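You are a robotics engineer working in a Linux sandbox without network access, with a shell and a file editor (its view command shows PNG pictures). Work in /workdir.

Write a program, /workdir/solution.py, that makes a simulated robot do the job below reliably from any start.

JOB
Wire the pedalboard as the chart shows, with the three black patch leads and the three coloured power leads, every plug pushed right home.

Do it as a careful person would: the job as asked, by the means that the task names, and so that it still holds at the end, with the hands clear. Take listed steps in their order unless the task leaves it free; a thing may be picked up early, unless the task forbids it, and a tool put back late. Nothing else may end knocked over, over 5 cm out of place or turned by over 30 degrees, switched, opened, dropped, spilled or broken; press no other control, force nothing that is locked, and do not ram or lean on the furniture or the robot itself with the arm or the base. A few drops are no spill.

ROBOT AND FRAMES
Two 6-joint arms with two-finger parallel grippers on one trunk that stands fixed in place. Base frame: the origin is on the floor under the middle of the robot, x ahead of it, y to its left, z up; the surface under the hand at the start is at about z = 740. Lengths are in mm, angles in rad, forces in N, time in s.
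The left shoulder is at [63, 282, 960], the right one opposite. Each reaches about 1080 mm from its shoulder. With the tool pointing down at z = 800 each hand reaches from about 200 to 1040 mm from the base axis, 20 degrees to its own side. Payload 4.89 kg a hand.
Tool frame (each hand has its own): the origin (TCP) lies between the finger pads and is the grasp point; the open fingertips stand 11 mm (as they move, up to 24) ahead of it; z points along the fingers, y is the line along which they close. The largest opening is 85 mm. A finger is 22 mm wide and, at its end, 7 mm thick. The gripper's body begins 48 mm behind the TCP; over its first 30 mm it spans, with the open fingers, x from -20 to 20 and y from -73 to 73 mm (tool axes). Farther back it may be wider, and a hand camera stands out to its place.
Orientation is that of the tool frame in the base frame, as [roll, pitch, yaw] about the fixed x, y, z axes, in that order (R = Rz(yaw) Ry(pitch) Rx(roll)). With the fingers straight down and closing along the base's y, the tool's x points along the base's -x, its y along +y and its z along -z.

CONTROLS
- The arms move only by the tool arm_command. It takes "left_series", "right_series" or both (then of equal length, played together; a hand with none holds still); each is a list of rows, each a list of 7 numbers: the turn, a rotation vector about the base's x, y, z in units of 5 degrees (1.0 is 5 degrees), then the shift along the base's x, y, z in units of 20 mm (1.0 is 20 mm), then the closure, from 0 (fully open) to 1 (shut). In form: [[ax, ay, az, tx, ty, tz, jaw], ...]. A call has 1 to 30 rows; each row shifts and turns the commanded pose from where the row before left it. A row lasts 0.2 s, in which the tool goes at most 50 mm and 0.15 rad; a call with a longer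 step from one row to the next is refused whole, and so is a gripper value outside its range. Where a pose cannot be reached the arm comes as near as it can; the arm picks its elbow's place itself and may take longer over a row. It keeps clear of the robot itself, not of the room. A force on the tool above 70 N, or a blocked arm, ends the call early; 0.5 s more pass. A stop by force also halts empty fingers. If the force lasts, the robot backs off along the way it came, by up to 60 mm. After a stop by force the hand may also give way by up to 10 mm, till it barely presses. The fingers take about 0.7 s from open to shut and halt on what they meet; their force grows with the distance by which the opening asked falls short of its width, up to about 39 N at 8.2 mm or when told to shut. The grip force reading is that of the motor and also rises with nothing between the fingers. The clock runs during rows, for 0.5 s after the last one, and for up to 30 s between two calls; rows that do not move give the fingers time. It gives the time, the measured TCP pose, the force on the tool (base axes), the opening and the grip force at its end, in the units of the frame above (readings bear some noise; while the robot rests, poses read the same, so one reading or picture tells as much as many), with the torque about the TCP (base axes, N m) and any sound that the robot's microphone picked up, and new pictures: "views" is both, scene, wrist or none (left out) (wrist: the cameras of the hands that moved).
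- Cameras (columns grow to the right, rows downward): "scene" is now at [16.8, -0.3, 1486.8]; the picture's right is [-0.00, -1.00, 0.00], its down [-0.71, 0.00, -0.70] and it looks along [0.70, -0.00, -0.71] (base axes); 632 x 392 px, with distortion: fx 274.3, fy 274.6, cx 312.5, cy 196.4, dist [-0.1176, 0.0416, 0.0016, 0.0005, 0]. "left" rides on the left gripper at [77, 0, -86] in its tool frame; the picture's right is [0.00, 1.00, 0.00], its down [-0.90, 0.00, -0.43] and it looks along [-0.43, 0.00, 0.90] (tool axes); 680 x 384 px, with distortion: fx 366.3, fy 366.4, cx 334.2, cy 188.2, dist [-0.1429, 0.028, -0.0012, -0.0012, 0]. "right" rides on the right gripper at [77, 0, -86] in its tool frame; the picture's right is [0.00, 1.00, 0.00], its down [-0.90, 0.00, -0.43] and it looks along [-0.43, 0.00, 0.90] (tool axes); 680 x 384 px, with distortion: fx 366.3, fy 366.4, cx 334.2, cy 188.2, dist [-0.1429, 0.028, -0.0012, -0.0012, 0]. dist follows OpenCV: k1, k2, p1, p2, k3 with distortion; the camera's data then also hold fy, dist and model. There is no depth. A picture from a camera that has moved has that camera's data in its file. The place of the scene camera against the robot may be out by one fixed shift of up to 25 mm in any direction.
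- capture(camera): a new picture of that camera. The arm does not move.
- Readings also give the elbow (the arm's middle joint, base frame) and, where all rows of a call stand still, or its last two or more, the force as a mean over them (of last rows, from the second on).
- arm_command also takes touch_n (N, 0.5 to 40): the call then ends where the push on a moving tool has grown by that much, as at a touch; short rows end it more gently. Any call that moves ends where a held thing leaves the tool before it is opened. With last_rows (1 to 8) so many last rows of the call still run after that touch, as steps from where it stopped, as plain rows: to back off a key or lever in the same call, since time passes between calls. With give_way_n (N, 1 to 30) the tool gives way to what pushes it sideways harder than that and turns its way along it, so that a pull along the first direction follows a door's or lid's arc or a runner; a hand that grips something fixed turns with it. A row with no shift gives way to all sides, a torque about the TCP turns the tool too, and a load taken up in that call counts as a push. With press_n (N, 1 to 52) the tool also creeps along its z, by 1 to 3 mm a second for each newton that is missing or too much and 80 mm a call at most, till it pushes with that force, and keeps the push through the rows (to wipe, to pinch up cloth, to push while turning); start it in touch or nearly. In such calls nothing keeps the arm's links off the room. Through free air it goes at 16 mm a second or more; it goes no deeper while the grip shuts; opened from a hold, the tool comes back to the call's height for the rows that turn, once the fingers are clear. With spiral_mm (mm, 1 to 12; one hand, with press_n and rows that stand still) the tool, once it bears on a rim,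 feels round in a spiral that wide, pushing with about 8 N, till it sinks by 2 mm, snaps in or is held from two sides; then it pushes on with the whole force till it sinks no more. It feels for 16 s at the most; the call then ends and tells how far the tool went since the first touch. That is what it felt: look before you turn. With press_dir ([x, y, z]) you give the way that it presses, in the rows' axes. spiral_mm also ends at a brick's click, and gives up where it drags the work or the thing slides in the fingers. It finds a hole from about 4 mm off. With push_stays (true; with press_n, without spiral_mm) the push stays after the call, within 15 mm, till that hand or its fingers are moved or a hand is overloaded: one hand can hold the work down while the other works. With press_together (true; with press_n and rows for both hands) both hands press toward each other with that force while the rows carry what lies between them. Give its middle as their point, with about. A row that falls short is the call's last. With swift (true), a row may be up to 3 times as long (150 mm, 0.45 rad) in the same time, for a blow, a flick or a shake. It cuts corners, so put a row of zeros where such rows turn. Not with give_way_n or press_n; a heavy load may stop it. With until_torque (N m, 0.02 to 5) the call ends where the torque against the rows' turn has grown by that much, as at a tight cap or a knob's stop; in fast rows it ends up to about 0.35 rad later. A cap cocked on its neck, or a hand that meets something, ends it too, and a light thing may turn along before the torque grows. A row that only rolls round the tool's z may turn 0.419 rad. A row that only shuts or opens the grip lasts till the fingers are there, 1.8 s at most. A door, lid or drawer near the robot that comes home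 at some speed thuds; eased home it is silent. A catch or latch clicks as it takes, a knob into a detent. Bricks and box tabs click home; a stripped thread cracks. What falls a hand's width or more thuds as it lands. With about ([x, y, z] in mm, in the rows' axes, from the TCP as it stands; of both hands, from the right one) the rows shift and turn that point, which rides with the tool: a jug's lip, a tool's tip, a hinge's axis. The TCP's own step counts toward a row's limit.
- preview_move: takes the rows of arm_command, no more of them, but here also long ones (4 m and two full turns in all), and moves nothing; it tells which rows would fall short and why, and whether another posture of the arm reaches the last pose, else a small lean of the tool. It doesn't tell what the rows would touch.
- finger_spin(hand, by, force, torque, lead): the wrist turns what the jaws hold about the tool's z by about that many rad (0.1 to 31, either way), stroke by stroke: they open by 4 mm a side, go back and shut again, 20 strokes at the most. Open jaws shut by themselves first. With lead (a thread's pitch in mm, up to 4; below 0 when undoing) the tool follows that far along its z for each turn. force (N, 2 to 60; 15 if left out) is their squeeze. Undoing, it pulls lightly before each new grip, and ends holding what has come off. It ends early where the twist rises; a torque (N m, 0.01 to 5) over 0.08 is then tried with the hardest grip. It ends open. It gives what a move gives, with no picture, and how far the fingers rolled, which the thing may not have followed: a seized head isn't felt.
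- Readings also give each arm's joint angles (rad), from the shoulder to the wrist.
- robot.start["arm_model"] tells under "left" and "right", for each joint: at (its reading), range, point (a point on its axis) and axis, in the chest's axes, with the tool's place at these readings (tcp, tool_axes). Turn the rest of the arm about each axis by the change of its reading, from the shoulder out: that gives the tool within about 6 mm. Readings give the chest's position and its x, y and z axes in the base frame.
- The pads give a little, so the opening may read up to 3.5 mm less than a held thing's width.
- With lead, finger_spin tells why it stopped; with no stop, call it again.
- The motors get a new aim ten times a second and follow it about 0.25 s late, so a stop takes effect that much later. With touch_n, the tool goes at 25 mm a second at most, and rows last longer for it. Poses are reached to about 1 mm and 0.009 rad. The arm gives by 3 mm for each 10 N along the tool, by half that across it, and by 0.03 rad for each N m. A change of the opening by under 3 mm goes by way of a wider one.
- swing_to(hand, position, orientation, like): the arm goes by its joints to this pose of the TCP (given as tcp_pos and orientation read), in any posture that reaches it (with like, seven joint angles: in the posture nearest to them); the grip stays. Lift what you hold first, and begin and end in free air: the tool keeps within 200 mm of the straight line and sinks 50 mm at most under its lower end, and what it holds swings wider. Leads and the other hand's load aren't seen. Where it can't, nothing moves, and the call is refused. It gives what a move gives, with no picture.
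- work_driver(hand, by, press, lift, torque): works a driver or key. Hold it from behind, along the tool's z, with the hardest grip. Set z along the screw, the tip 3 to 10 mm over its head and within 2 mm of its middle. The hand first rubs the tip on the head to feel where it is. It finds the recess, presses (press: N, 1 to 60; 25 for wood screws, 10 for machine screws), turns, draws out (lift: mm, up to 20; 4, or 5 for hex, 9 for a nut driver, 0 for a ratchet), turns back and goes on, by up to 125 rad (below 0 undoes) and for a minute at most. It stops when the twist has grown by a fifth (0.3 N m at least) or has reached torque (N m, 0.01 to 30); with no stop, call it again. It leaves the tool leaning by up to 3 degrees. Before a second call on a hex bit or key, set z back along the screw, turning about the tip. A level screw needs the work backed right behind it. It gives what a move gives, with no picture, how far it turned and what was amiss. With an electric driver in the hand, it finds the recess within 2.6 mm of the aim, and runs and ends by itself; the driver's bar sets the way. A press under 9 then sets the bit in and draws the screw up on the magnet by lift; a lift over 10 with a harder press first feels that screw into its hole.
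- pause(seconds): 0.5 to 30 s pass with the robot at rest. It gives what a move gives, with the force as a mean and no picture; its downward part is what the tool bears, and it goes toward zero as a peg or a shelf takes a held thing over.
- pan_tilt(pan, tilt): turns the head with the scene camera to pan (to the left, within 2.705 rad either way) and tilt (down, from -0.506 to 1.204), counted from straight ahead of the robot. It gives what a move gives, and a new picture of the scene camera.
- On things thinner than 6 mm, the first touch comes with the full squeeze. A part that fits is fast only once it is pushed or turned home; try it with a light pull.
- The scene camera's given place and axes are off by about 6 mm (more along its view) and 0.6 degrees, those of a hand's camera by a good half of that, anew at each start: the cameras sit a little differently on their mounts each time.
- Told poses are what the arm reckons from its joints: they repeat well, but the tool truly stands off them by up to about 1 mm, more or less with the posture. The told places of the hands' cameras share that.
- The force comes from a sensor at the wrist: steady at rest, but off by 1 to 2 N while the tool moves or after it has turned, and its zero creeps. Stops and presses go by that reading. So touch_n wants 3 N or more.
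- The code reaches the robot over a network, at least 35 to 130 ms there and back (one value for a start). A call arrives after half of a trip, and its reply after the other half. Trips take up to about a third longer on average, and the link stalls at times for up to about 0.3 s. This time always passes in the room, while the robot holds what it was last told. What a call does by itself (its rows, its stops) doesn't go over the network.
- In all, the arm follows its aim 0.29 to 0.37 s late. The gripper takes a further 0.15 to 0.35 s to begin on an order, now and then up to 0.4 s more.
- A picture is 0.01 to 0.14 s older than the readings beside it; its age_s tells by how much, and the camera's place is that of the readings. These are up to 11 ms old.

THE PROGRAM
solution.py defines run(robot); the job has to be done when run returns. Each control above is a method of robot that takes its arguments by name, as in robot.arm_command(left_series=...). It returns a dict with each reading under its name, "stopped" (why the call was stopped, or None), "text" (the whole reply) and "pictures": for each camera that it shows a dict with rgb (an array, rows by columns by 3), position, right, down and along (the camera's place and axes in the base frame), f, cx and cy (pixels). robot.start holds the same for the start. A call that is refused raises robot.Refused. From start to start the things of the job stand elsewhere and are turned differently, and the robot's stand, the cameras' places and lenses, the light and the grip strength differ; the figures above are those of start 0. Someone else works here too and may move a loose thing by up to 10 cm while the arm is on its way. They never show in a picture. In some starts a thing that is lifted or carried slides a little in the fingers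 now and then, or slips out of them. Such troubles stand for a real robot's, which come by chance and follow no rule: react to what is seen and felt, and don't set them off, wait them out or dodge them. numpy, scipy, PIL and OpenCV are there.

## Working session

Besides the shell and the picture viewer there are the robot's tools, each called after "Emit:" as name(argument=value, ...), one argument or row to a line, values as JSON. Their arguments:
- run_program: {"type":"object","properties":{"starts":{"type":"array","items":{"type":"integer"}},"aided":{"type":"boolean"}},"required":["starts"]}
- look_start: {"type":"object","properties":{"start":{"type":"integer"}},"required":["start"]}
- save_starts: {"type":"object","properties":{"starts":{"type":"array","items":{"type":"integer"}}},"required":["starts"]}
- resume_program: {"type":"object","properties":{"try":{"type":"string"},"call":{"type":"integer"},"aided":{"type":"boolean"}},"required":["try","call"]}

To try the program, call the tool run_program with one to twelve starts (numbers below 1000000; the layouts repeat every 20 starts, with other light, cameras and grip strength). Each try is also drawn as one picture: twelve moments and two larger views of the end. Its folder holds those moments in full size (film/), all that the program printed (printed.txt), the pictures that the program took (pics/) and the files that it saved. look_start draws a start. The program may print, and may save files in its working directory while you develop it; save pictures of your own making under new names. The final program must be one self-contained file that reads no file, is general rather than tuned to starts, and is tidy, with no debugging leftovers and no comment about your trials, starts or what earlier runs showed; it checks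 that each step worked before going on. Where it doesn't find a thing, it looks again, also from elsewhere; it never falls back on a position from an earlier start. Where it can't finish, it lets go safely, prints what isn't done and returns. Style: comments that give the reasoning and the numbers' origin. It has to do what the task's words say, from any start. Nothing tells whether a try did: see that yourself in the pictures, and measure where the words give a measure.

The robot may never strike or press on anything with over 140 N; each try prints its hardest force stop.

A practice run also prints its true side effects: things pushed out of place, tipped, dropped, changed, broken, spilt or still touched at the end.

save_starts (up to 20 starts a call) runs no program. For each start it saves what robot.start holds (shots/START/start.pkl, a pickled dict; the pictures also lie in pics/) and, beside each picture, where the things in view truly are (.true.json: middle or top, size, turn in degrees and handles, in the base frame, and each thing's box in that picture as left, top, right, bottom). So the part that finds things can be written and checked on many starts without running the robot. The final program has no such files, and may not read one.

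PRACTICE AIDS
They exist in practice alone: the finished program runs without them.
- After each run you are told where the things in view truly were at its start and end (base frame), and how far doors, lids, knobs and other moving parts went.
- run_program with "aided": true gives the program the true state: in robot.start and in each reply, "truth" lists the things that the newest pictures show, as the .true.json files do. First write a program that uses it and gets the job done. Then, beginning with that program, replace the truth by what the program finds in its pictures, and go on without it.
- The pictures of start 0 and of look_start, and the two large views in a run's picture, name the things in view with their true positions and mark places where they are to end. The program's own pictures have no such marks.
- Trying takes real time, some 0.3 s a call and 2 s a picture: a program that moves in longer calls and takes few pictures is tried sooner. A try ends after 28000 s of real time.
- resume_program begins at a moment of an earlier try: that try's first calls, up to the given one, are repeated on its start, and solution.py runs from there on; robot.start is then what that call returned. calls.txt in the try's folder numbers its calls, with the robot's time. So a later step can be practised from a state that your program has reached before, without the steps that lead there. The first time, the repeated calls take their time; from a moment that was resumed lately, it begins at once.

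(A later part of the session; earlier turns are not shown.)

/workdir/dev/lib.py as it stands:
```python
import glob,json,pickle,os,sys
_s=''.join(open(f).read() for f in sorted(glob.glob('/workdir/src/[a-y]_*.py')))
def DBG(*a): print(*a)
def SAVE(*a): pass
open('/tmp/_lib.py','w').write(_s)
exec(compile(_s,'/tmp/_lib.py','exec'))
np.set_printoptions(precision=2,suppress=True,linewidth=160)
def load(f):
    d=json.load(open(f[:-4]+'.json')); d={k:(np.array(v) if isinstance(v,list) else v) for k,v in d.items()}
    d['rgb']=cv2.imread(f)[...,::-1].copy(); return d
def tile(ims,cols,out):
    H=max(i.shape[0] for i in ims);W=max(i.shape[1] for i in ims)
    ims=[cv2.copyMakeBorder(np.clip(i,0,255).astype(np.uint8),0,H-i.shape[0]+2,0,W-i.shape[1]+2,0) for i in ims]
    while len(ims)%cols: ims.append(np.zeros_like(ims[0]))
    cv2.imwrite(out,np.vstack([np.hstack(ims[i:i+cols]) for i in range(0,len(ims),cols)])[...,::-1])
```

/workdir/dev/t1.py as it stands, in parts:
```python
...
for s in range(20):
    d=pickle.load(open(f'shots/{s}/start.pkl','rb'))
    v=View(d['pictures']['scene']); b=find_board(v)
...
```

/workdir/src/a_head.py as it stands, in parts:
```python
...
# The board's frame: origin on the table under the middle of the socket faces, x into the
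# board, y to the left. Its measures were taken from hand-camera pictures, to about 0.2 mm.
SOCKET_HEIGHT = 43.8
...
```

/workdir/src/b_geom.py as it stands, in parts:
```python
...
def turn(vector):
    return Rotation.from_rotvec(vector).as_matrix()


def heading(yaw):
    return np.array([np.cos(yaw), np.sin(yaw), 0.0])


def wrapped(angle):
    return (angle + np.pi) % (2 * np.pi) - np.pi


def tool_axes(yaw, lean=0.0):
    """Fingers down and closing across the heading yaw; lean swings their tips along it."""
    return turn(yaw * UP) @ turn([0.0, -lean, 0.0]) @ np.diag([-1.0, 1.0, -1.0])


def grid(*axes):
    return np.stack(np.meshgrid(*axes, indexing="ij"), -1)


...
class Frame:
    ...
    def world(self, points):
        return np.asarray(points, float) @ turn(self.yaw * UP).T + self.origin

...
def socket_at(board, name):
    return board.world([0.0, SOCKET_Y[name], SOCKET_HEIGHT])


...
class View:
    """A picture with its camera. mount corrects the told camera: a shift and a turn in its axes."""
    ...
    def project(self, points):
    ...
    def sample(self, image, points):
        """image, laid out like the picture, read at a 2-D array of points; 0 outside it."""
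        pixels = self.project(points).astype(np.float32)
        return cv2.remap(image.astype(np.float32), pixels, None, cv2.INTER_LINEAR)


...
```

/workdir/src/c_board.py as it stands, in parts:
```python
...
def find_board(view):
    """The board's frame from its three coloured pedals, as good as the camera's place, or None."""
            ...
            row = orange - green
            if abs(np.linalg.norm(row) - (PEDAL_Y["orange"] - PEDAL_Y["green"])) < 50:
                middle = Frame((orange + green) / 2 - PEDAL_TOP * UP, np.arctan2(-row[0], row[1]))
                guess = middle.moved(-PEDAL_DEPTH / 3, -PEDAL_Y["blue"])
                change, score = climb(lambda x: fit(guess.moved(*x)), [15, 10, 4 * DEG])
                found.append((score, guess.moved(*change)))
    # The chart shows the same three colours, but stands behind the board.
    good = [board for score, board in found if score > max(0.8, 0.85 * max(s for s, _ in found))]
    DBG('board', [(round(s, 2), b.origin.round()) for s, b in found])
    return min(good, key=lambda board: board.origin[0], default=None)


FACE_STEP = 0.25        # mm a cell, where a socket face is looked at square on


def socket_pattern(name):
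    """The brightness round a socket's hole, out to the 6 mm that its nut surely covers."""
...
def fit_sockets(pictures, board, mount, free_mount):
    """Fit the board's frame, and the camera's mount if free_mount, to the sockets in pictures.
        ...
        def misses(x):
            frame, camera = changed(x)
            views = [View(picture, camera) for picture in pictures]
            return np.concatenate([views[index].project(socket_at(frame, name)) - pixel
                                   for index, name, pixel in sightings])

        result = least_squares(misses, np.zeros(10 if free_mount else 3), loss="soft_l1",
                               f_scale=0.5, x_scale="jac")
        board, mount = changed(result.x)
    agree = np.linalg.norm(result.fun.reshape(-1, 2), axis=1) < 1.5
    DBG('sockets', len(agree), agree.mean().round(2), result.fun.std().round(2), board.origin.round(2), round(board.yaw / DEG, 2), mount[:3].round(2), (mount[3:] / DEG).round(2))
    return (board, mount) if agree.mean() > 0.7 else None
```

View /workdir/v/a.png

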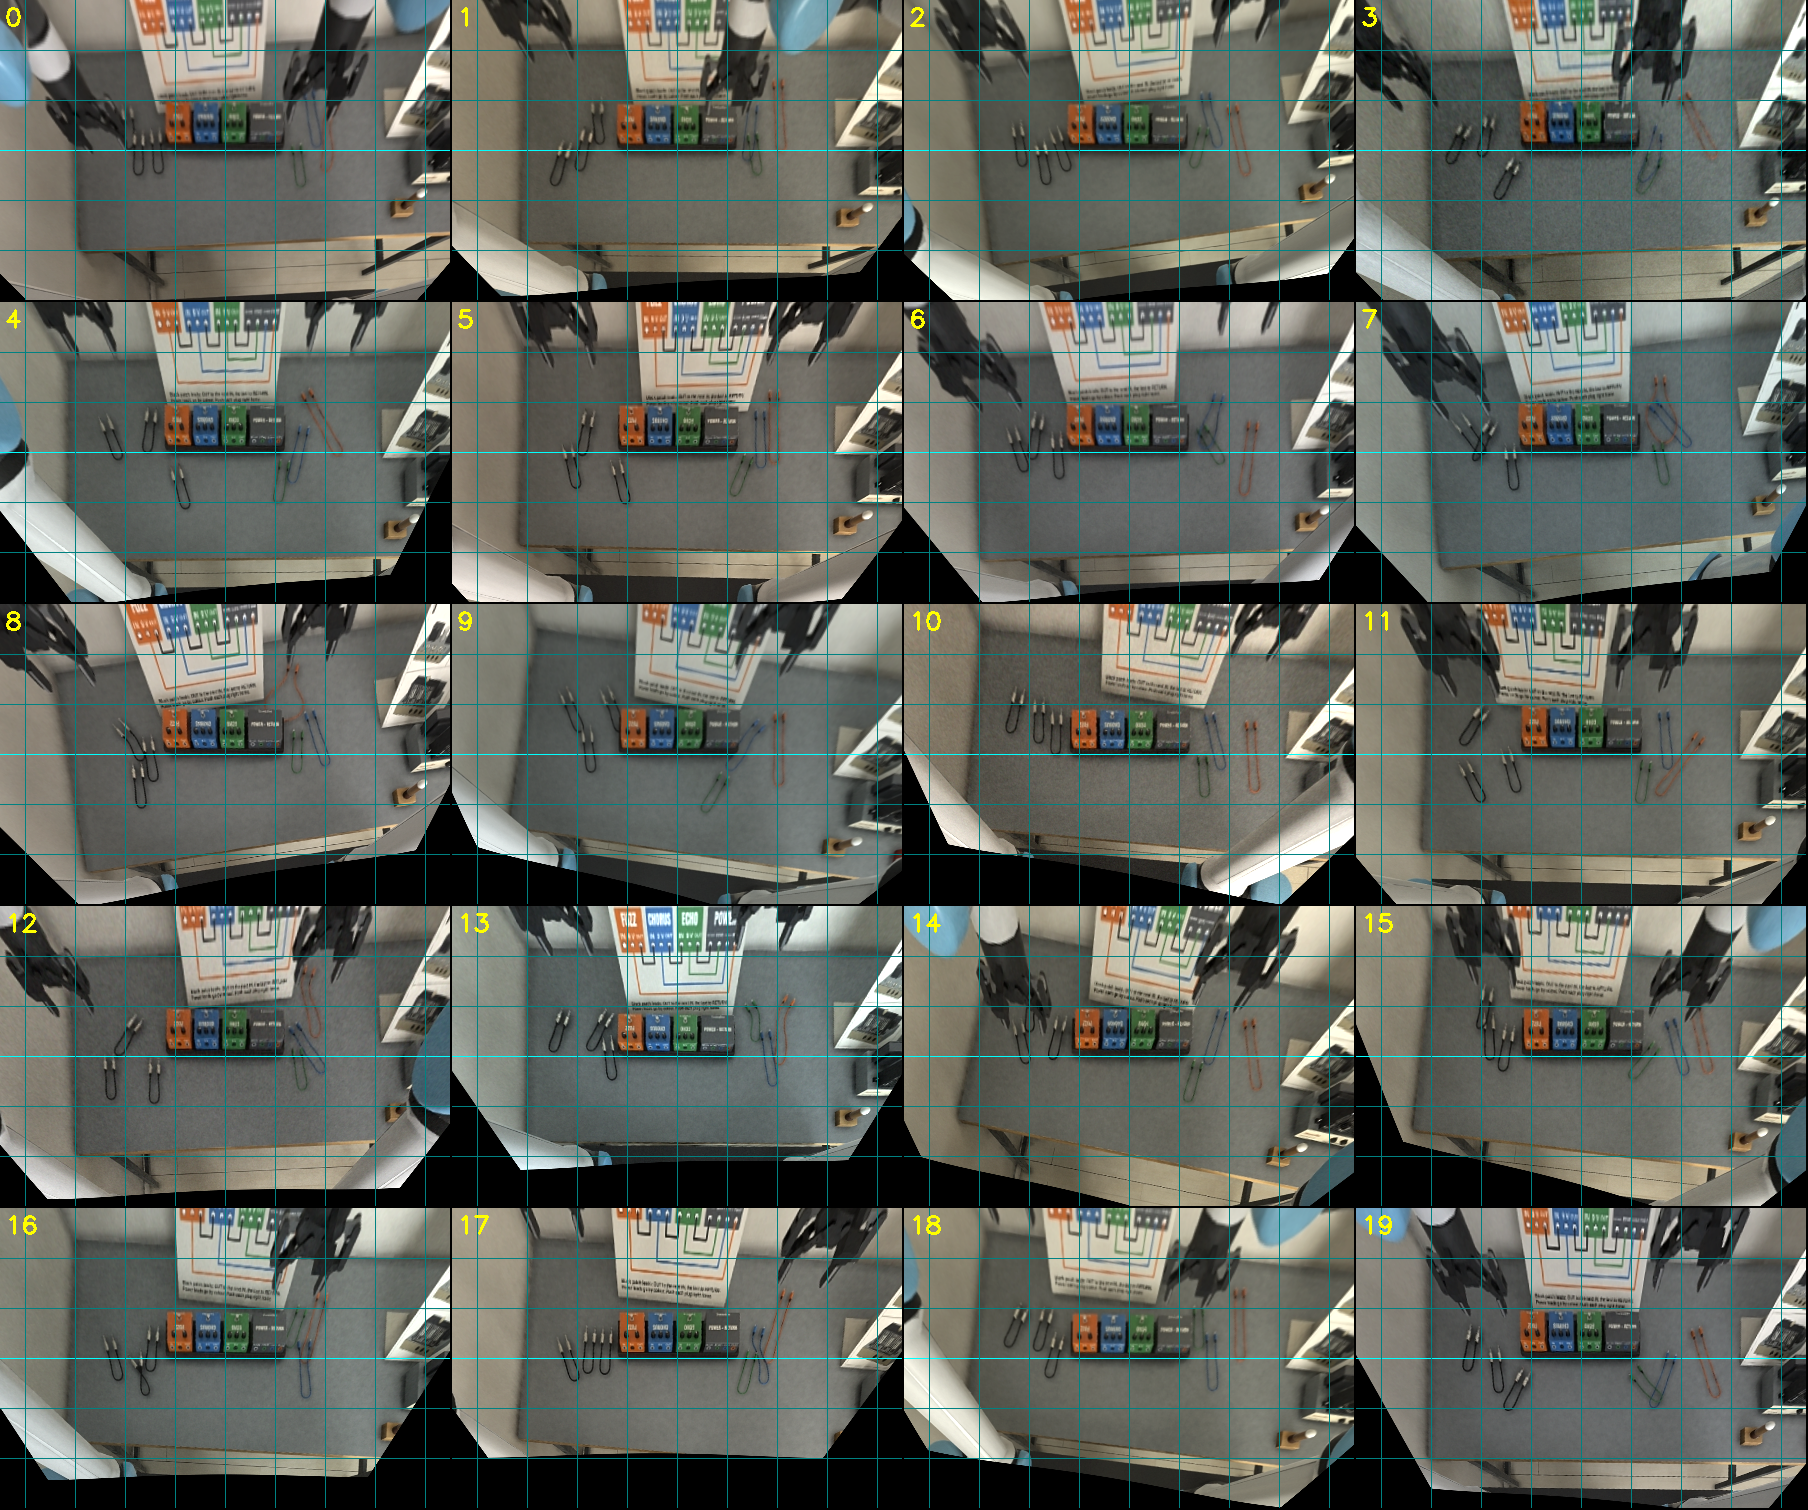

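```bash
cd /workdir; cat > dev/t2.py <<'EOF'
from lib import *
ims=[]
for s in (7,12):
    d=pickle.load(open(f'shots/{s}/start.pkl','rb'))
    v=View(d['pictures']['scene'])
    for z in (0,740):
        im=v.sample(v.rgb,grid(np.arange(1400,200,-3.),np.arange(1000,-200,-3.),[z])[:,:,0]).astype(np.uint8)
        im=(im*1.5).clip(0,255).astype(np.uint8)
        for x in range(400,1400,100): cv2.line(im,(0,(1400-x)//3),(10,(1400-x)//3),(255,255,0)); cv2.putText(im,str(x),(12,(1400-x)//3+3),0,.35,(255,255,0))
        for y in range(500,900,100): cv2.line(im,((1000-y)//3,0),((1000-y)//3,400),(0,130,130)); cv2.putText(im,str(y),((1000-y)//3-10,10),0,.35,(255,255,0))
        ims.append(im)
tile(ims,4,'v/a.png')
EOF
python3 dev/t2.py
```

```text
(no output)
```

View /workdir/v/a.png

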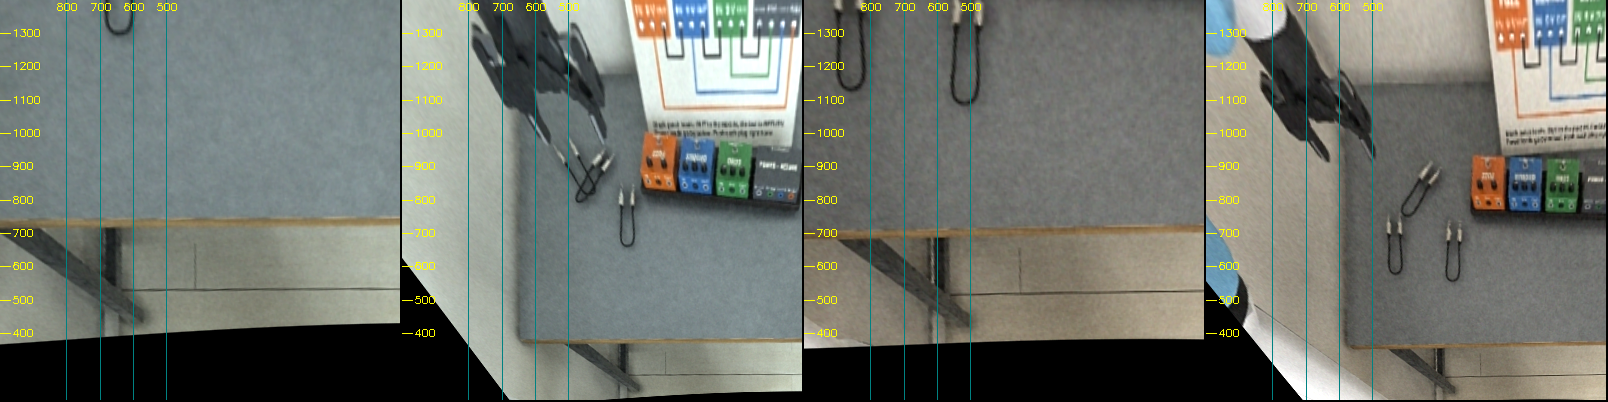

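View /workdir/runs/004_start1/film.png

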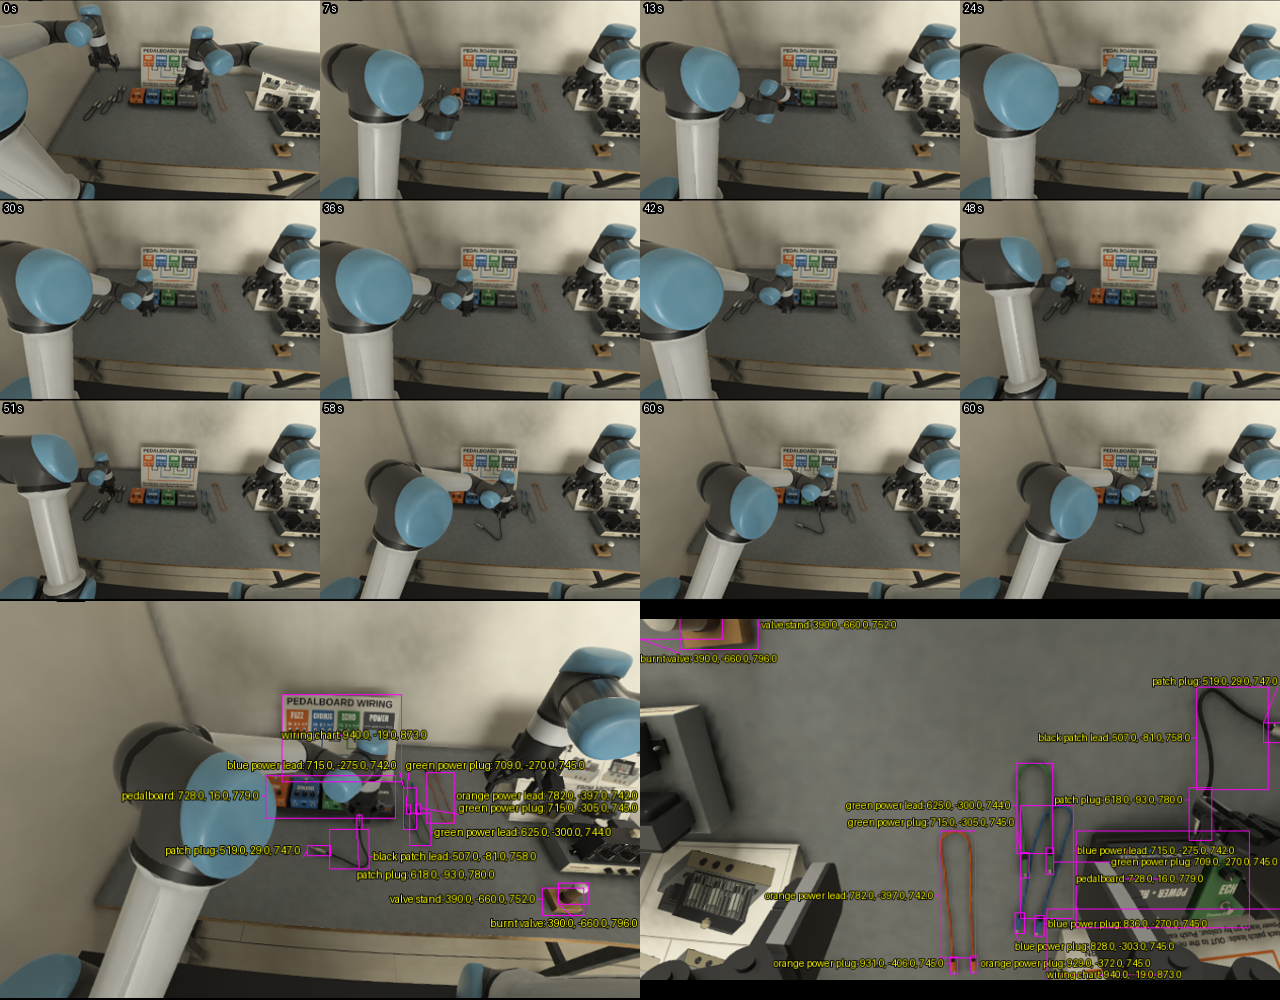

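```bash
cd /workdir; python3 - <<'EOF'
s=open('src/b_geom.py').read()
old=s[s.index('def tool_axes'):s.index('def grid')]
new='''def pose_of(position, yaw, lean=0.0, toward=None):
    """A tool pose as [x, y, z, yaw, tilt about x, tilt about y].

    The fingers point down and close across the heading yaw, with the camera behind them; lean
    then swings their tips to the heading toward (else yaw). yaw isn't wrapped, so that a move
    between two poses turns the wrist the way that is meant.
    """
    tilt = lean * np.cross(heading(yaw if toward is None else toward), UP)
    return np.array([*position, yaw, *tilt[:2]])


def axes_of(pose):
    return turn([*pose[4:], 0.0]) @ turn(pose[3] * UP) @ np.diag([-1.0, 1.0, -1.0])


def shifted(pose, shift):
    return pose + np.r_[shift, 0.0, 0.0, 0.0]


'''
open('src/b_geom.py','w').write(s.replace(old,new))
EOF
cat > src/e_hand.py <<'EOF'


# ---------------------------------------------------------------- the hands

FULL_OPENING = 85.0
FINGERTIP = 24.0                # ahead of the TCP, with the fingers nearly shut
CAMERA_AT, CAMERA_ALONG = np.array([77.0, 0.0, -86.0]), np.array([-0.43, 0.0, 0.903])
ROW_TIME, MOST_ROWS, ROW_TURN = 0.2, 30, 0.13


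class Hand:
    """One arm, with what it has learnt about its own camera and about the board's place."""

    def __init__(self, robot, side):
        self.robot, self.side = robot, side
        self.outward = 1 if side == "left" else -1
        self.mount = np.zeros(6)
        self.board = None
        self.read(robot.start)
        self.opening = self.width
        self.aim = self.measured_pose(0.0)

    def read(self, reply):
        def own(name):
            return np.array(reply[f"{self.side}_{name}"])

        self.position, self.force, self.width = own("tcp_pos"), own("wrist_force"), own("width")
        self.axes = Rotation.from_euler("xyz", own("orientation")).as_matrix()
        self.heard = str(reply.get("heard", ""))
        self.picture = (reply.get("pictures") or {}).get(self.side)

    def measured_pose(self, near_yaw):
        fingers = self.axes[:, 2]
        pose = pose_of(self.position, 0.0, np.arccos(min(1.0, -fingers[2])),
                       np.arctan2(fingers[1], fingers[0]))
        level = turn([*pose[4:], 0.0]).T @ self.axes
        pose[3] = near_yaw + wrapped(np.arctan2(-level[1, 0], -level[0, 0]) - near_yaw)
        return pose

    def play(self, poses, **options):
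        """One call, a row for each pose. Tells whether it ran to its end."""
        rows = []
        for before, after in zip([self.aim, *poses], poses):
            rotation = Rotation.from_matrix(axes_of(after) @ axes_of(before).T).as_rotvec()
            closure = np.clip(1 - self.opening / FULL_OPENING, 0, 1)
            row = np.r_[rotation / (5 * DEG), (after - before)[:3] / 20, closure]
            rows.append(row.round(6).tolist())
        reply = self.robot.arm_command(**{f"{self.side}_series": rows}, **options)
        self.read(reply)
        # Rows count from the commanded pose, which a stop or a press leaves where the tool is.
        if reply["stopped"] or "press_n" in options:
            nearest = min([self.aim, *poses], key=lambda pose: np.linalg.norm(
                np.r_[pose[:3] - self.position, 100 * (axes_of(pose) - self.axes).ravel()]))
            self.aim = self.measured_pose(nearest[3])
        else:
            self.aim = poses[-1]
        return not reply["stopped"]

    def move(self, *targets, speed=200.0, touch=None, look=False):
        """Go through these poses in straight lines. Tells whether nothing stopped the tool."""
        poses = [self.aim]
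        for target in targets:
            step = target - poses[-1]
            count = max(np.linalg.norm(step[:3]) / (speed * ROW_TIME),
                        np.linalg.norm(step[3:]) / ROW_TURN, 1)
            poses.extend(np.linspace(poses[-1], target, int(np.ceil(count)) + 1)[1:])
        poses = poses[1:] + poses[-1:] * look       # the arm lags: a still row before a picture
        options = {"touch_n": touch} if touch else {}
        for first in range(0, len(poses), MOST_ROWS):
            if look and first + MOST_ROWS >= len(poses):
                options["views"] = "wrist"
            if not self.play(poses[first:first + MOST_ROWS], **options):
                return False
        return True

    def grip(self, opening):
        self.opening = opening
        self.play([self.aim])

    def look(self, *targets, speed=200.0):
        """The hand camera's view, from the last of these poses or from where it is."""
        self.picture = None
        if targets:
            self.move(*targets, speed=speed, look=True)
        if self.picture is None:
            self.picture = self.robot.capture(camera=self.side)["pictures"][self.side]
        SAVE(self)
        return View(self.picture, self.mount)


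def viewing_pose(target, distance, yaw, lean):
    """The tool pose that has target in the middle of the hand camera's picture."""
    pose = pose_of(target, yaw, lean)
    return shifted(pose, -axes_of(pose) @ (CAMERA_AT + distance * CAMERA_ALONG))
EOF
cat > dev/debug.py <<'EOF'


import pickle as _pickle, time as _time
_N=[0,0,None]
np.set_printoptions(precision=1,suppress=True,linewidth=200,legacy='1.25')
def DBG(*a): print('   #',*a)
def SAVE(hand):
    _N[0]+=1
    b=hand.board
    _pickle.dump(dict(picture=hand.picture,mount=hand.mount,side=hand.side,position=hand.position,axes=hand.axes,width=hand.width,
        board=None if b is None else (b.origin,b.yaw),truth=_N[2],call=_N[1]),open(f'view{_N[0]:03d}.pkl','wb'))
    print(f'   # view {_N[0]}')
class _Spy:
    def __init__(s,r): s.r=r; s.start=r.start; s.Refused=r.Refused; s.t0=_time.time()
    def __getattr__(s,name):
        f=getattr(s.r,name)
        def call(**k):
            t=_time.time(); l=f(**k); _N[1]+=1
            if l.get('truth'): _N[2]=l['truth']
            h='left' if 'left_series' in k or k.get('camera')=='left' else 'right'
            opts={a:(np.round(b,2).tolist() if a=='press_dir' else b) for a,b in k.items() if 'series' not in a and a!='views'}
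            print(f"> {_N[1]} t={l.get('t')} r={_time.time()-s.t0:.0f} {name[:3]} {h[0]} n={len(k.get(h+'_series',[]))} {opts or ''} p={l.get(h+'_tcp_pos')} F={l.get(h+'_wrist_force')} w={l.get(h+'_width')} g={l.get(h+'_grip_force')}",(l.get('stopped') or '')[:90],
               {a:b for a,b in l.items() if a not in _BASE and 'allow' not in a and 'stopped' not in a and 'mean force' not in a} or '',flush=True)
            return l
        return call
_BASE={'truth','stopped','text','t','pictures','chest position','chest axes','head pan, tilt'}|{h+'_'+k for h in('left','right') for k in ('tcp_pos','orientation','wrist_force','torque','width','grip_force','joint angles','elbow')}
def TRUE(name,near,r=40):
    DBG('true',[(t['centre'],t.get('yaw',-90)+90,t.get('tilt')) for t in _N[2] or [] if name in t['name'] and np.linalg.norm(np.array(t['centre'])-near)<r])
_run=run
def run(robot): _run(_Spy(robot))
EOF
cat > dev/x_survey.py <<'EOF'

def run(robot):
    hands=[Hand(robot,s) for s in ('left','right')]
    board=find_board(View(robot.start['pictures']['scene']))
    park={1:pose_of([450,300,1080],0),-1:pose_of([450,-400,1080],0)}
    hands[1].move(park[-1])
    for h in hands:
        h.opening=20
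        v=h.look(viewing_pose(board.world([110,70,60]),400,board.yaw,20*DEG))
        board=find_board(v)
        pics=[]
        for y,yaw,lean in ((100,0,45),(40,45,35),(0,0,8),(-20,-45,35),(-100,0,45)):
            pics.append(h.look(viewing_pose(board.world([0,y,SOCKET_HEIGHT+15]),190,board.yaw+yaw*DEG,lean*DEG)).picture)
            if len(pics)==1: board=fit_sockets(pics,board,h.mount,False)[0]
        board,h.mount=fit_sockets(pics,board,h.mount,True); h.board=board
        h.opening=85
        for x in (-170,30,230):
            p=viewing_pose(board.world([x+70,h.outward*(320 if h.outward>0 else 370),0]),370,0,-12*DEG if x<200 else 0)
            p[1]=min(p[1],330)
            h.look(p)
        h.move(park[h.outward])
EOF
cat > dev/mk.sh <<'EOF'
#!/bin/bash
# mk.sh [main file]: debug build
cd /workdir; cat src/[a-y]_*.py ${1:-src/z_run.py} dev/debug.py > solution.py; python3 -m py_compile solution.py; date
EOF
chmod +x dev/mk.sh; dev/mk.sh dev/x_survey.py
```

```text
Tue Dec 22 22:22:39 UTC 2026
```

Emit:
run_program(
  starts=[3,7,13],
  aided=true,
)

```text
start 3: the program crashed; ended at 8 s after 3 calls; force stops 0; side effects: none; picture: runs/006_start3/film.png
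truly, at the start (base frame, mm): black patch lead middle [665.0, 350.0, 744.0]; patch plug middle [753.0, 315.0, 746.0], turned -122.0 degrees; patch plug middle [735.0, 286.0, 746.0], turned -122.0 degrees; black patch lead middle [845.0, 416.0, 744.0]; patch plug middle [938.0, 404.0, 746.0], turned -108.0 degrees; patch plug middle [928.0, 372.0, 746.0], turned -108.0 degrees; black patch lead middle [818.0, 538.0, 744.0]; patch plug middle [907.0, 506.0, 746.0], turned -120.0 degrees; patch plug middle [890.0, 477.0, 746.0], turned -120.0 degrees; green power lead middle [668.0, -230.0, 744.0]; green power plug middle [762.0, -244.0, 745.0], turned -110.0 degrees; green power plug middle [731.0, -292.0, 745.0], turned -115.0 degrees; blue power lead middle [743.0, -253.0, 742.0]; blue power plug middle [870.0, -279.0, 745.0], turned -110.0 degrees; blue power plug middle [836.0, -303.0, 745.0], turned -93.0 degrees; orange power lead middle [857.0, -467.0, 742.0]
truly, at the end (base frame, mm): black patch lead middle [665.0, 350.0, 744.0]; patch plug middle [753.0, 315.0, 746.0], turned -122.0 degrees; patch plug middle [735.0, 286.0, 746.0], turned -122.0 degrees; black patch lead middle [845.0, 416.0, 744.0]; patch plug middle [938.0, 404.0, 746.0], turned -108.0 degrees; patch plug middle [928.0, 372.0, 746.0], turned -108.0 degrees; green power lead middle [668.0, -230.0, 744.0]; green power plug middle [762.0, -244.0, 745.0], turned -110.0 degrees; green power plug middle [731.0, -292.0, 745.0], turned -115.0 degrees; blue power lead middle [743.0, -253.0, 742.0]; blue power plug middle [870.0, -279.0, 745.0], turned -110.0 degrees; blue power plug middle [836.0, -303.0, 745.0], turned -93.0 degrees; orange power lead middle [857.0, -467.0, 742.0]; orange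 power plug middle [986.0, -391.0, 745.0], turned -66.0 degrees; orange power plug middle [1000.0, -422.0, 745.0], turned -66.0 degrees; pedalboard middle [871.0, 23.0, 779.0], turned -93.0 degrees
   # board [(1.27, array([797.,  15., 740.])), (1.27, array([797.,  15., 740.])), (0.95, array([1206.,   21.,  740.]))]
> 1 t=2.8 r=3 arm r n=8  p=[449.9, -400.1, 1080.0] F=[-0.5, 0.6, -0.5] w=85.3 g=0.0  
> 2 t=5.4 r=7 arm l n=10  p=[728.5, 88.5, 1026.3] F=[-0.3, 0.8, 0.0] w=20.4 g=0.1  
   # view 1
   # board [(1.26, array([816.,  20., 740.])), (1.26, array([816.,  21., 740.])), (0.06, array([ 804., -198.,  740.])), (0.16, array([859.,  42., 740.])), (0.16, array([859.,  42., 740.])), (0.1, array([877.,  21., 740.])), (0.11, array([885.,  23., 740.]))]
> 3 t=7.8 r=11 arm l n=6  p=[756.2, 123.2, 856.1] F=[-1.0, 0.4, 0.1] w=20.4 g=0.0  
   # view 2
   # sockets 9 0.22 2.0 [815.4  21.2 740. ] -3.12 [0. 0. 0.] [0. 0. 0.]
Traceback (most recent call last):
  File "solution.py", line 435, in run
    def run(robot): _run(_Spy(robot))
                    ~~~~^^^^^^^^^^^^^
  File "solution.py", line 398, in run
    if len(pics)==1: board=fit_sockets(pics,board,h.mount,False)[0]
                           ~~~~~~~~~~~~~~~~~~~~~~~~~~~~~~~~~~~~~^^^
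TypeError: 'NoneType' object is not subscriptable

start 7: the program crashed; ended at 7 s after 3 calls; force stops 0; side effects: none; picture: runs/006_start7/film.png
truly, at the start (base frame, mm): black patch lead middle [720.0, 312.0, 744.0]; patch plug middle [813.0, 327.0, 746.0], turned -91.0 degrees; patch plug middle [812.0, 293.0, 746.0], turned -91.0 degrees; black patch lead middle [842.0, 431.0, 747.0]; patch plug middle [928.0, 394.0, 747.0], turned -125.0 degrees; patch plug middle [912.0, 367.0, 747.0], turned -122.0 degrees; black patch lead middle [868.0, 443.0, 745.0]; patch plug middle [936.0, 510.0, 747.0], turned -56.0 degrees; patch plug middle [960.0, 469.0, 746.0], turned -63.0 degrees; green power lead middle [683.0, -287.0, 743.0]; green power plug middle [769.0, -261.0, 745.0], turned -84.0 degrees; green power plug middle [772.0, -295.0, 745.0], turned -84.0 degrees; blue power lead middle [840.0, -353.0, 742.0]; blue power plug middle [927.0, -271.0, 745.0], turned -55.0 degrees; blue power plug middle [946.0, -298.0, 745.0], turned -55.0 degrees; orange power lead middle [895.0, -306.0, 743.0]
truly, at the end (base frame, mm): black patch lead middle [720.0, 312.0, 744.0]; patch plug middle [813.0, 327.0, 746.0], turned -91.0 degrees; patch plug middle [812.0, 293.0, 746.0], turned -91.0 degrees; black patch lead middle [842.0, 431.0, 747.0]; patch plug middle [928.0, 394.0, 747.0], turned -125.0 degrees; patch plug middle [912.0, 367.0, 747.0], turned -122.0 degrees; black patch lead middle [868.0, 443.0, 745.0]; patch plug middle [960.0, 469.0, 746.0], turned -63.0 degrees; green power lead middle [683.0, -287.0, 743.0]; green power plug middle [769.0, -261.0, 745.0], turned -84.0 degrees; green power plug middle [772.0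, -295.0, 745.0], turned -84.0 degrees; blue power lead middle [840.0, -353.0, 742.0]; blue power plug middle [927.0, -271.0, 745.0], turned -55.0 degrees; blue power plug middle [946.0, -298.0, 745.0], turned -55.0 degrees; orange power lead middle [895.0, -306.0, 743.0]; orange power plug middle [1034.0, -298.0, 745.0], turned -93.0 degrees
   # board [(1.23, array([783.,  43., 740.])), (1.23, array([783.,  43., 740.])), (1.23, array([783.,  43., 740.])), (0.99, array([1194.,   51.,  740.]))]
> 1 t=2.1 r=2 arm r n=5  p=[449.3, -399.4, 1079.6] F=[-0.1, -0.2, 0.2] w=85.2 g=0.0  
> 2 t=4.1 r=6 arm l n=7  p=[717.4, 120.3, 1025.8] F=[-0.1, 0.1, 0.1] w=19.6 g=0.0  
   # view 1
   # board [(1.16, array([793.,  32., 740.])), (1.16, array([793.,  32., 740.])), (1.16, array([793.,  32., 740.])), (0.16, array([823.,  59., 740.])), (0.16, array([817.,  60., 740.])), (0.16, array([821.,  60., 740.])), (0.12, array([878.,  31., 740.])), (0.05, array([ 795., -147.,  740.])), (0.12, array([880.,  31., 740.])), (0.12, array([877.,  33., 740.])), (0.1, array([855.,  30., 740.])), (0.11, array([871.,  30., 740.])), (0.11, array([873.,  31., 740.])), (0.13, array([858., -43., 740.])), (0.14, array([851., -44., 740.])), (0.12, array([869., -53., 740.]))]
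> 3 t=7.3 r=12 arm l n=6  p=[741.3, 138.0, 856.1] F=[0.8, -0.9, -0.8] w=19.6 g=0.1  
   # view 2
   # sockets 7 0.0 3.16 [791.7  35.1 740. ] -4.46 [0. 0. 0.] [0. 0. 0.]
Traceback (most recent call last):
  File "solution.py", line 435, in run
    def run(robot): _run(_Spy(robot))
                    ~~~~^^^^^^^^^^^^^
  File "solution.py", line 398, in run
    if len(pics)==1: board=fit_sockets(pics,board,h.mount,False)[0]
                           ~~~~~~~~~~~~~~~~~~~~~~~~~~~~~~~~~~~~~^^^
TypeError: 'NoneType' object is not subscriptable

start 13: the program crashed; ended at 7 s after 3 calls; force stops 0; side effects: none; picture: runs/006_start13/film.png
truly, at the start (base frame, mm): black patch lead middle [496.0, 298.0, 744.0]; patch plug middle [586.0, 326.0, 746.0], turned -83.0 degrees; patch plug middle [590.0, 292.0, 746.0], turned -83.0 degrees; black patch lead middle [612.0, 365.0, 744.0]; patch plug middle [701.0, 336.0, 746.0], turned -119.0 degrees; patch plug middle [685.0, 306.0, 746.0], turned -119.0 degrees; black patch lead middle [608.0, 524.0, 744.0]; patch plug middle [701.0, 509.0, 746.0], turned -109.0 degrees; patch plug middle [690.0, 477.0, 746.0], turned -109.0 degrees; green power lead middle [671.0, -296.0, 742.0]; green power plug middle [745.0, -262.0, 745.0], turned -60.0 degrees; green power plug middle [762.0, -291.0, 745.0], turned -60.0 degrees; blue power lead middle [516.0, -357.0, 742.0]; blue power plug middle [630.0, -321.0, 745.0], turned -81.0 degrees; blue power plug middle [635.0, -355.0, 745.0], turned -81.0 degrees; orange power lead middle [634.0, -402.0, 742.0]
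truly, at the end (base frame, mm): black patch lead middle [496.0, 298.0, 744.0]; patch plug middle [586.0, 326.0, 746.0], turned -83.0 degrees; patch plug middle [590.0, 292.0, 746.0], turned -83.0 degrees; black patch lead middle [612.0, 365.0, 744.0]; patch plug middle [701.0, 336.0, 746.0], turned -119.0 degrees; patch plug middle [685.0, 306.0, 746.0], turned -119.0 degrees; black patch lead middle [608.0, 524.0, 744.0]; patch plug middle [701.0, 509.0, 746.0], turned -109.0 degrees; patch plug middle [690.0, 477.0, 746.0], turned -109.0 degrees; green power lead middle [671.0, -296.0, 742.0]; green power plug middle [745.0, -262.0, 745.0], turned -60.0 degrees; green power plug middle [762.0, -291.0, 745.0], turned -60.0 degrees; blue power lead middle [516.0, -357.0, 742.0]; blue power plug middle [630.0, -321.0, 745.0], turned -81.0 degrees; blue power plug middle [635.0, -355.0, 745.0], turned -81.0 degrees; orange power lead middle [634.0, -402.0, 742.0]
   # board [(1.06, array([517.,  29., 740.])), (1.06, array([517.,  29., 740.])), (1.06, array([517.,  29., 740.])), (0.98, array([905.,  21., 740.])), (0.88, array([855.,  17., 740.]))]
> 1 t=2.5 r=3 arm r n=7  p=[449.8, -400.8, 1079.8] F=[-0.2, 0.0, -0.3] w=85.3 g=0.0  
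> 2 t=4.7 r=6 arm l n=7  p=[442.7, 98.6, 1026.1] F=[0.9, 0.1, -1.5] w=20.4 g=0.0  
   # view 1
   # board [(1.19, array([549.,  31., 740.])), (1.19, array([549.,  31., 740.])), (1.19, array([549.,  32., 740.])), (0.12, array([632.,  34., 740.])), (0.05, array([576., -12., 740.])), (0.12, array([631.,  33., 740.])), (0.17, array([570.,  60., 740.])), (0.09, array([576.,  22., 740.])), (0.17, array([576.,  64., 740.]))]
> 3 t=7.4 r=12 arm l n=6  p=[483.7, 130.9, 856.3] F=[-0.1, -1.1, -1.9] w=20.4 g=0.0  
   # view 2
   # sockets 9 0.67 1.27 [549.1  32.6 740. ] 0.29 [0. 0. 0.] [0. 0. 0.]
Traceback (most recent call last):
  File "solution.py", line 435, in run
    def run(robot): _run(_Spy(robot))
                    ~~~~^^^^^^^^^^^^^
  File "solution.py", line 398, in run
    if len(pics)==1: board=fit_sockets(pics,board,h.mount,False)[0]
                           ~~~~~~~~~~~~~~~~~~~~~~~~~~~~~~~~~~~~~^^^
TypeError: 'NoneType' object is not subscriptable
```

```bash
cd /workdir; python3 - <<'EOF'
s=open('src/c_board.py').read()
s=s.replace('''            return np.concatenate([views[index].project(socket_at(frame, name)) - pixel
                                   for index, name, pixel in sightings])
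''','''            doubts = np.r_[camera, frame.origin[2] - TABLE_Z] / MOUNT_AND_TABLE_SPREAD
            return np.concatenate([views[index].project(socket_at(frame, name)) - pixel
                                   for index, name, pixel in sightings] + [0.3 * doubts])
''')
s=s.replace("result.fun.reshape(-1, 2)","result.fun[:2 * len(sightings)].reshape(-1, 2)")
s=s.replace('''square on
''','''square on
# How far a hand camera's place and axes, and the table, may be from what the brief tells.
MOUNT_AND_TABLE_SPREAD = np.array([4, 4, 7, 0.4 * DEG, 0.4 * DEG, 0.4 * DEG, 5])
''')
s=s.replace("for s, b in found])","for s, b in found if s>.5])")
open('src/c_board.py','w').write(s)
s=open('dev/debug.py').read()
s=s.replace("def DBG(*a): print('   #',*a)","""_LOG=open('log.txt','w'); _print=print
def print(*a,**k):
    _print(*a); _log(*a)
def _log(*a,**k): _print(*a,file=_LOG,flush=True)
def DBG(*a): _log('   #',*a)""").replace("    print(f'   # view","    _log(f'   # view").replace('            print(f"> ','            _log(f"> ')
open('dev/debug.py','w').write(s)
s=open('dev/x_survey.py').read()
s=s.replace("            if len(pics)==1: board=fit_sockets(pics,board,h.mount,False)[0]\n        board,","            board,")
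open('dev/x_survey.py','w').write(s)
EOF
dev/mk.sh dev/x_survey.py
```

```text
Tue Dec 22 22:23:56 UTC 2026
```

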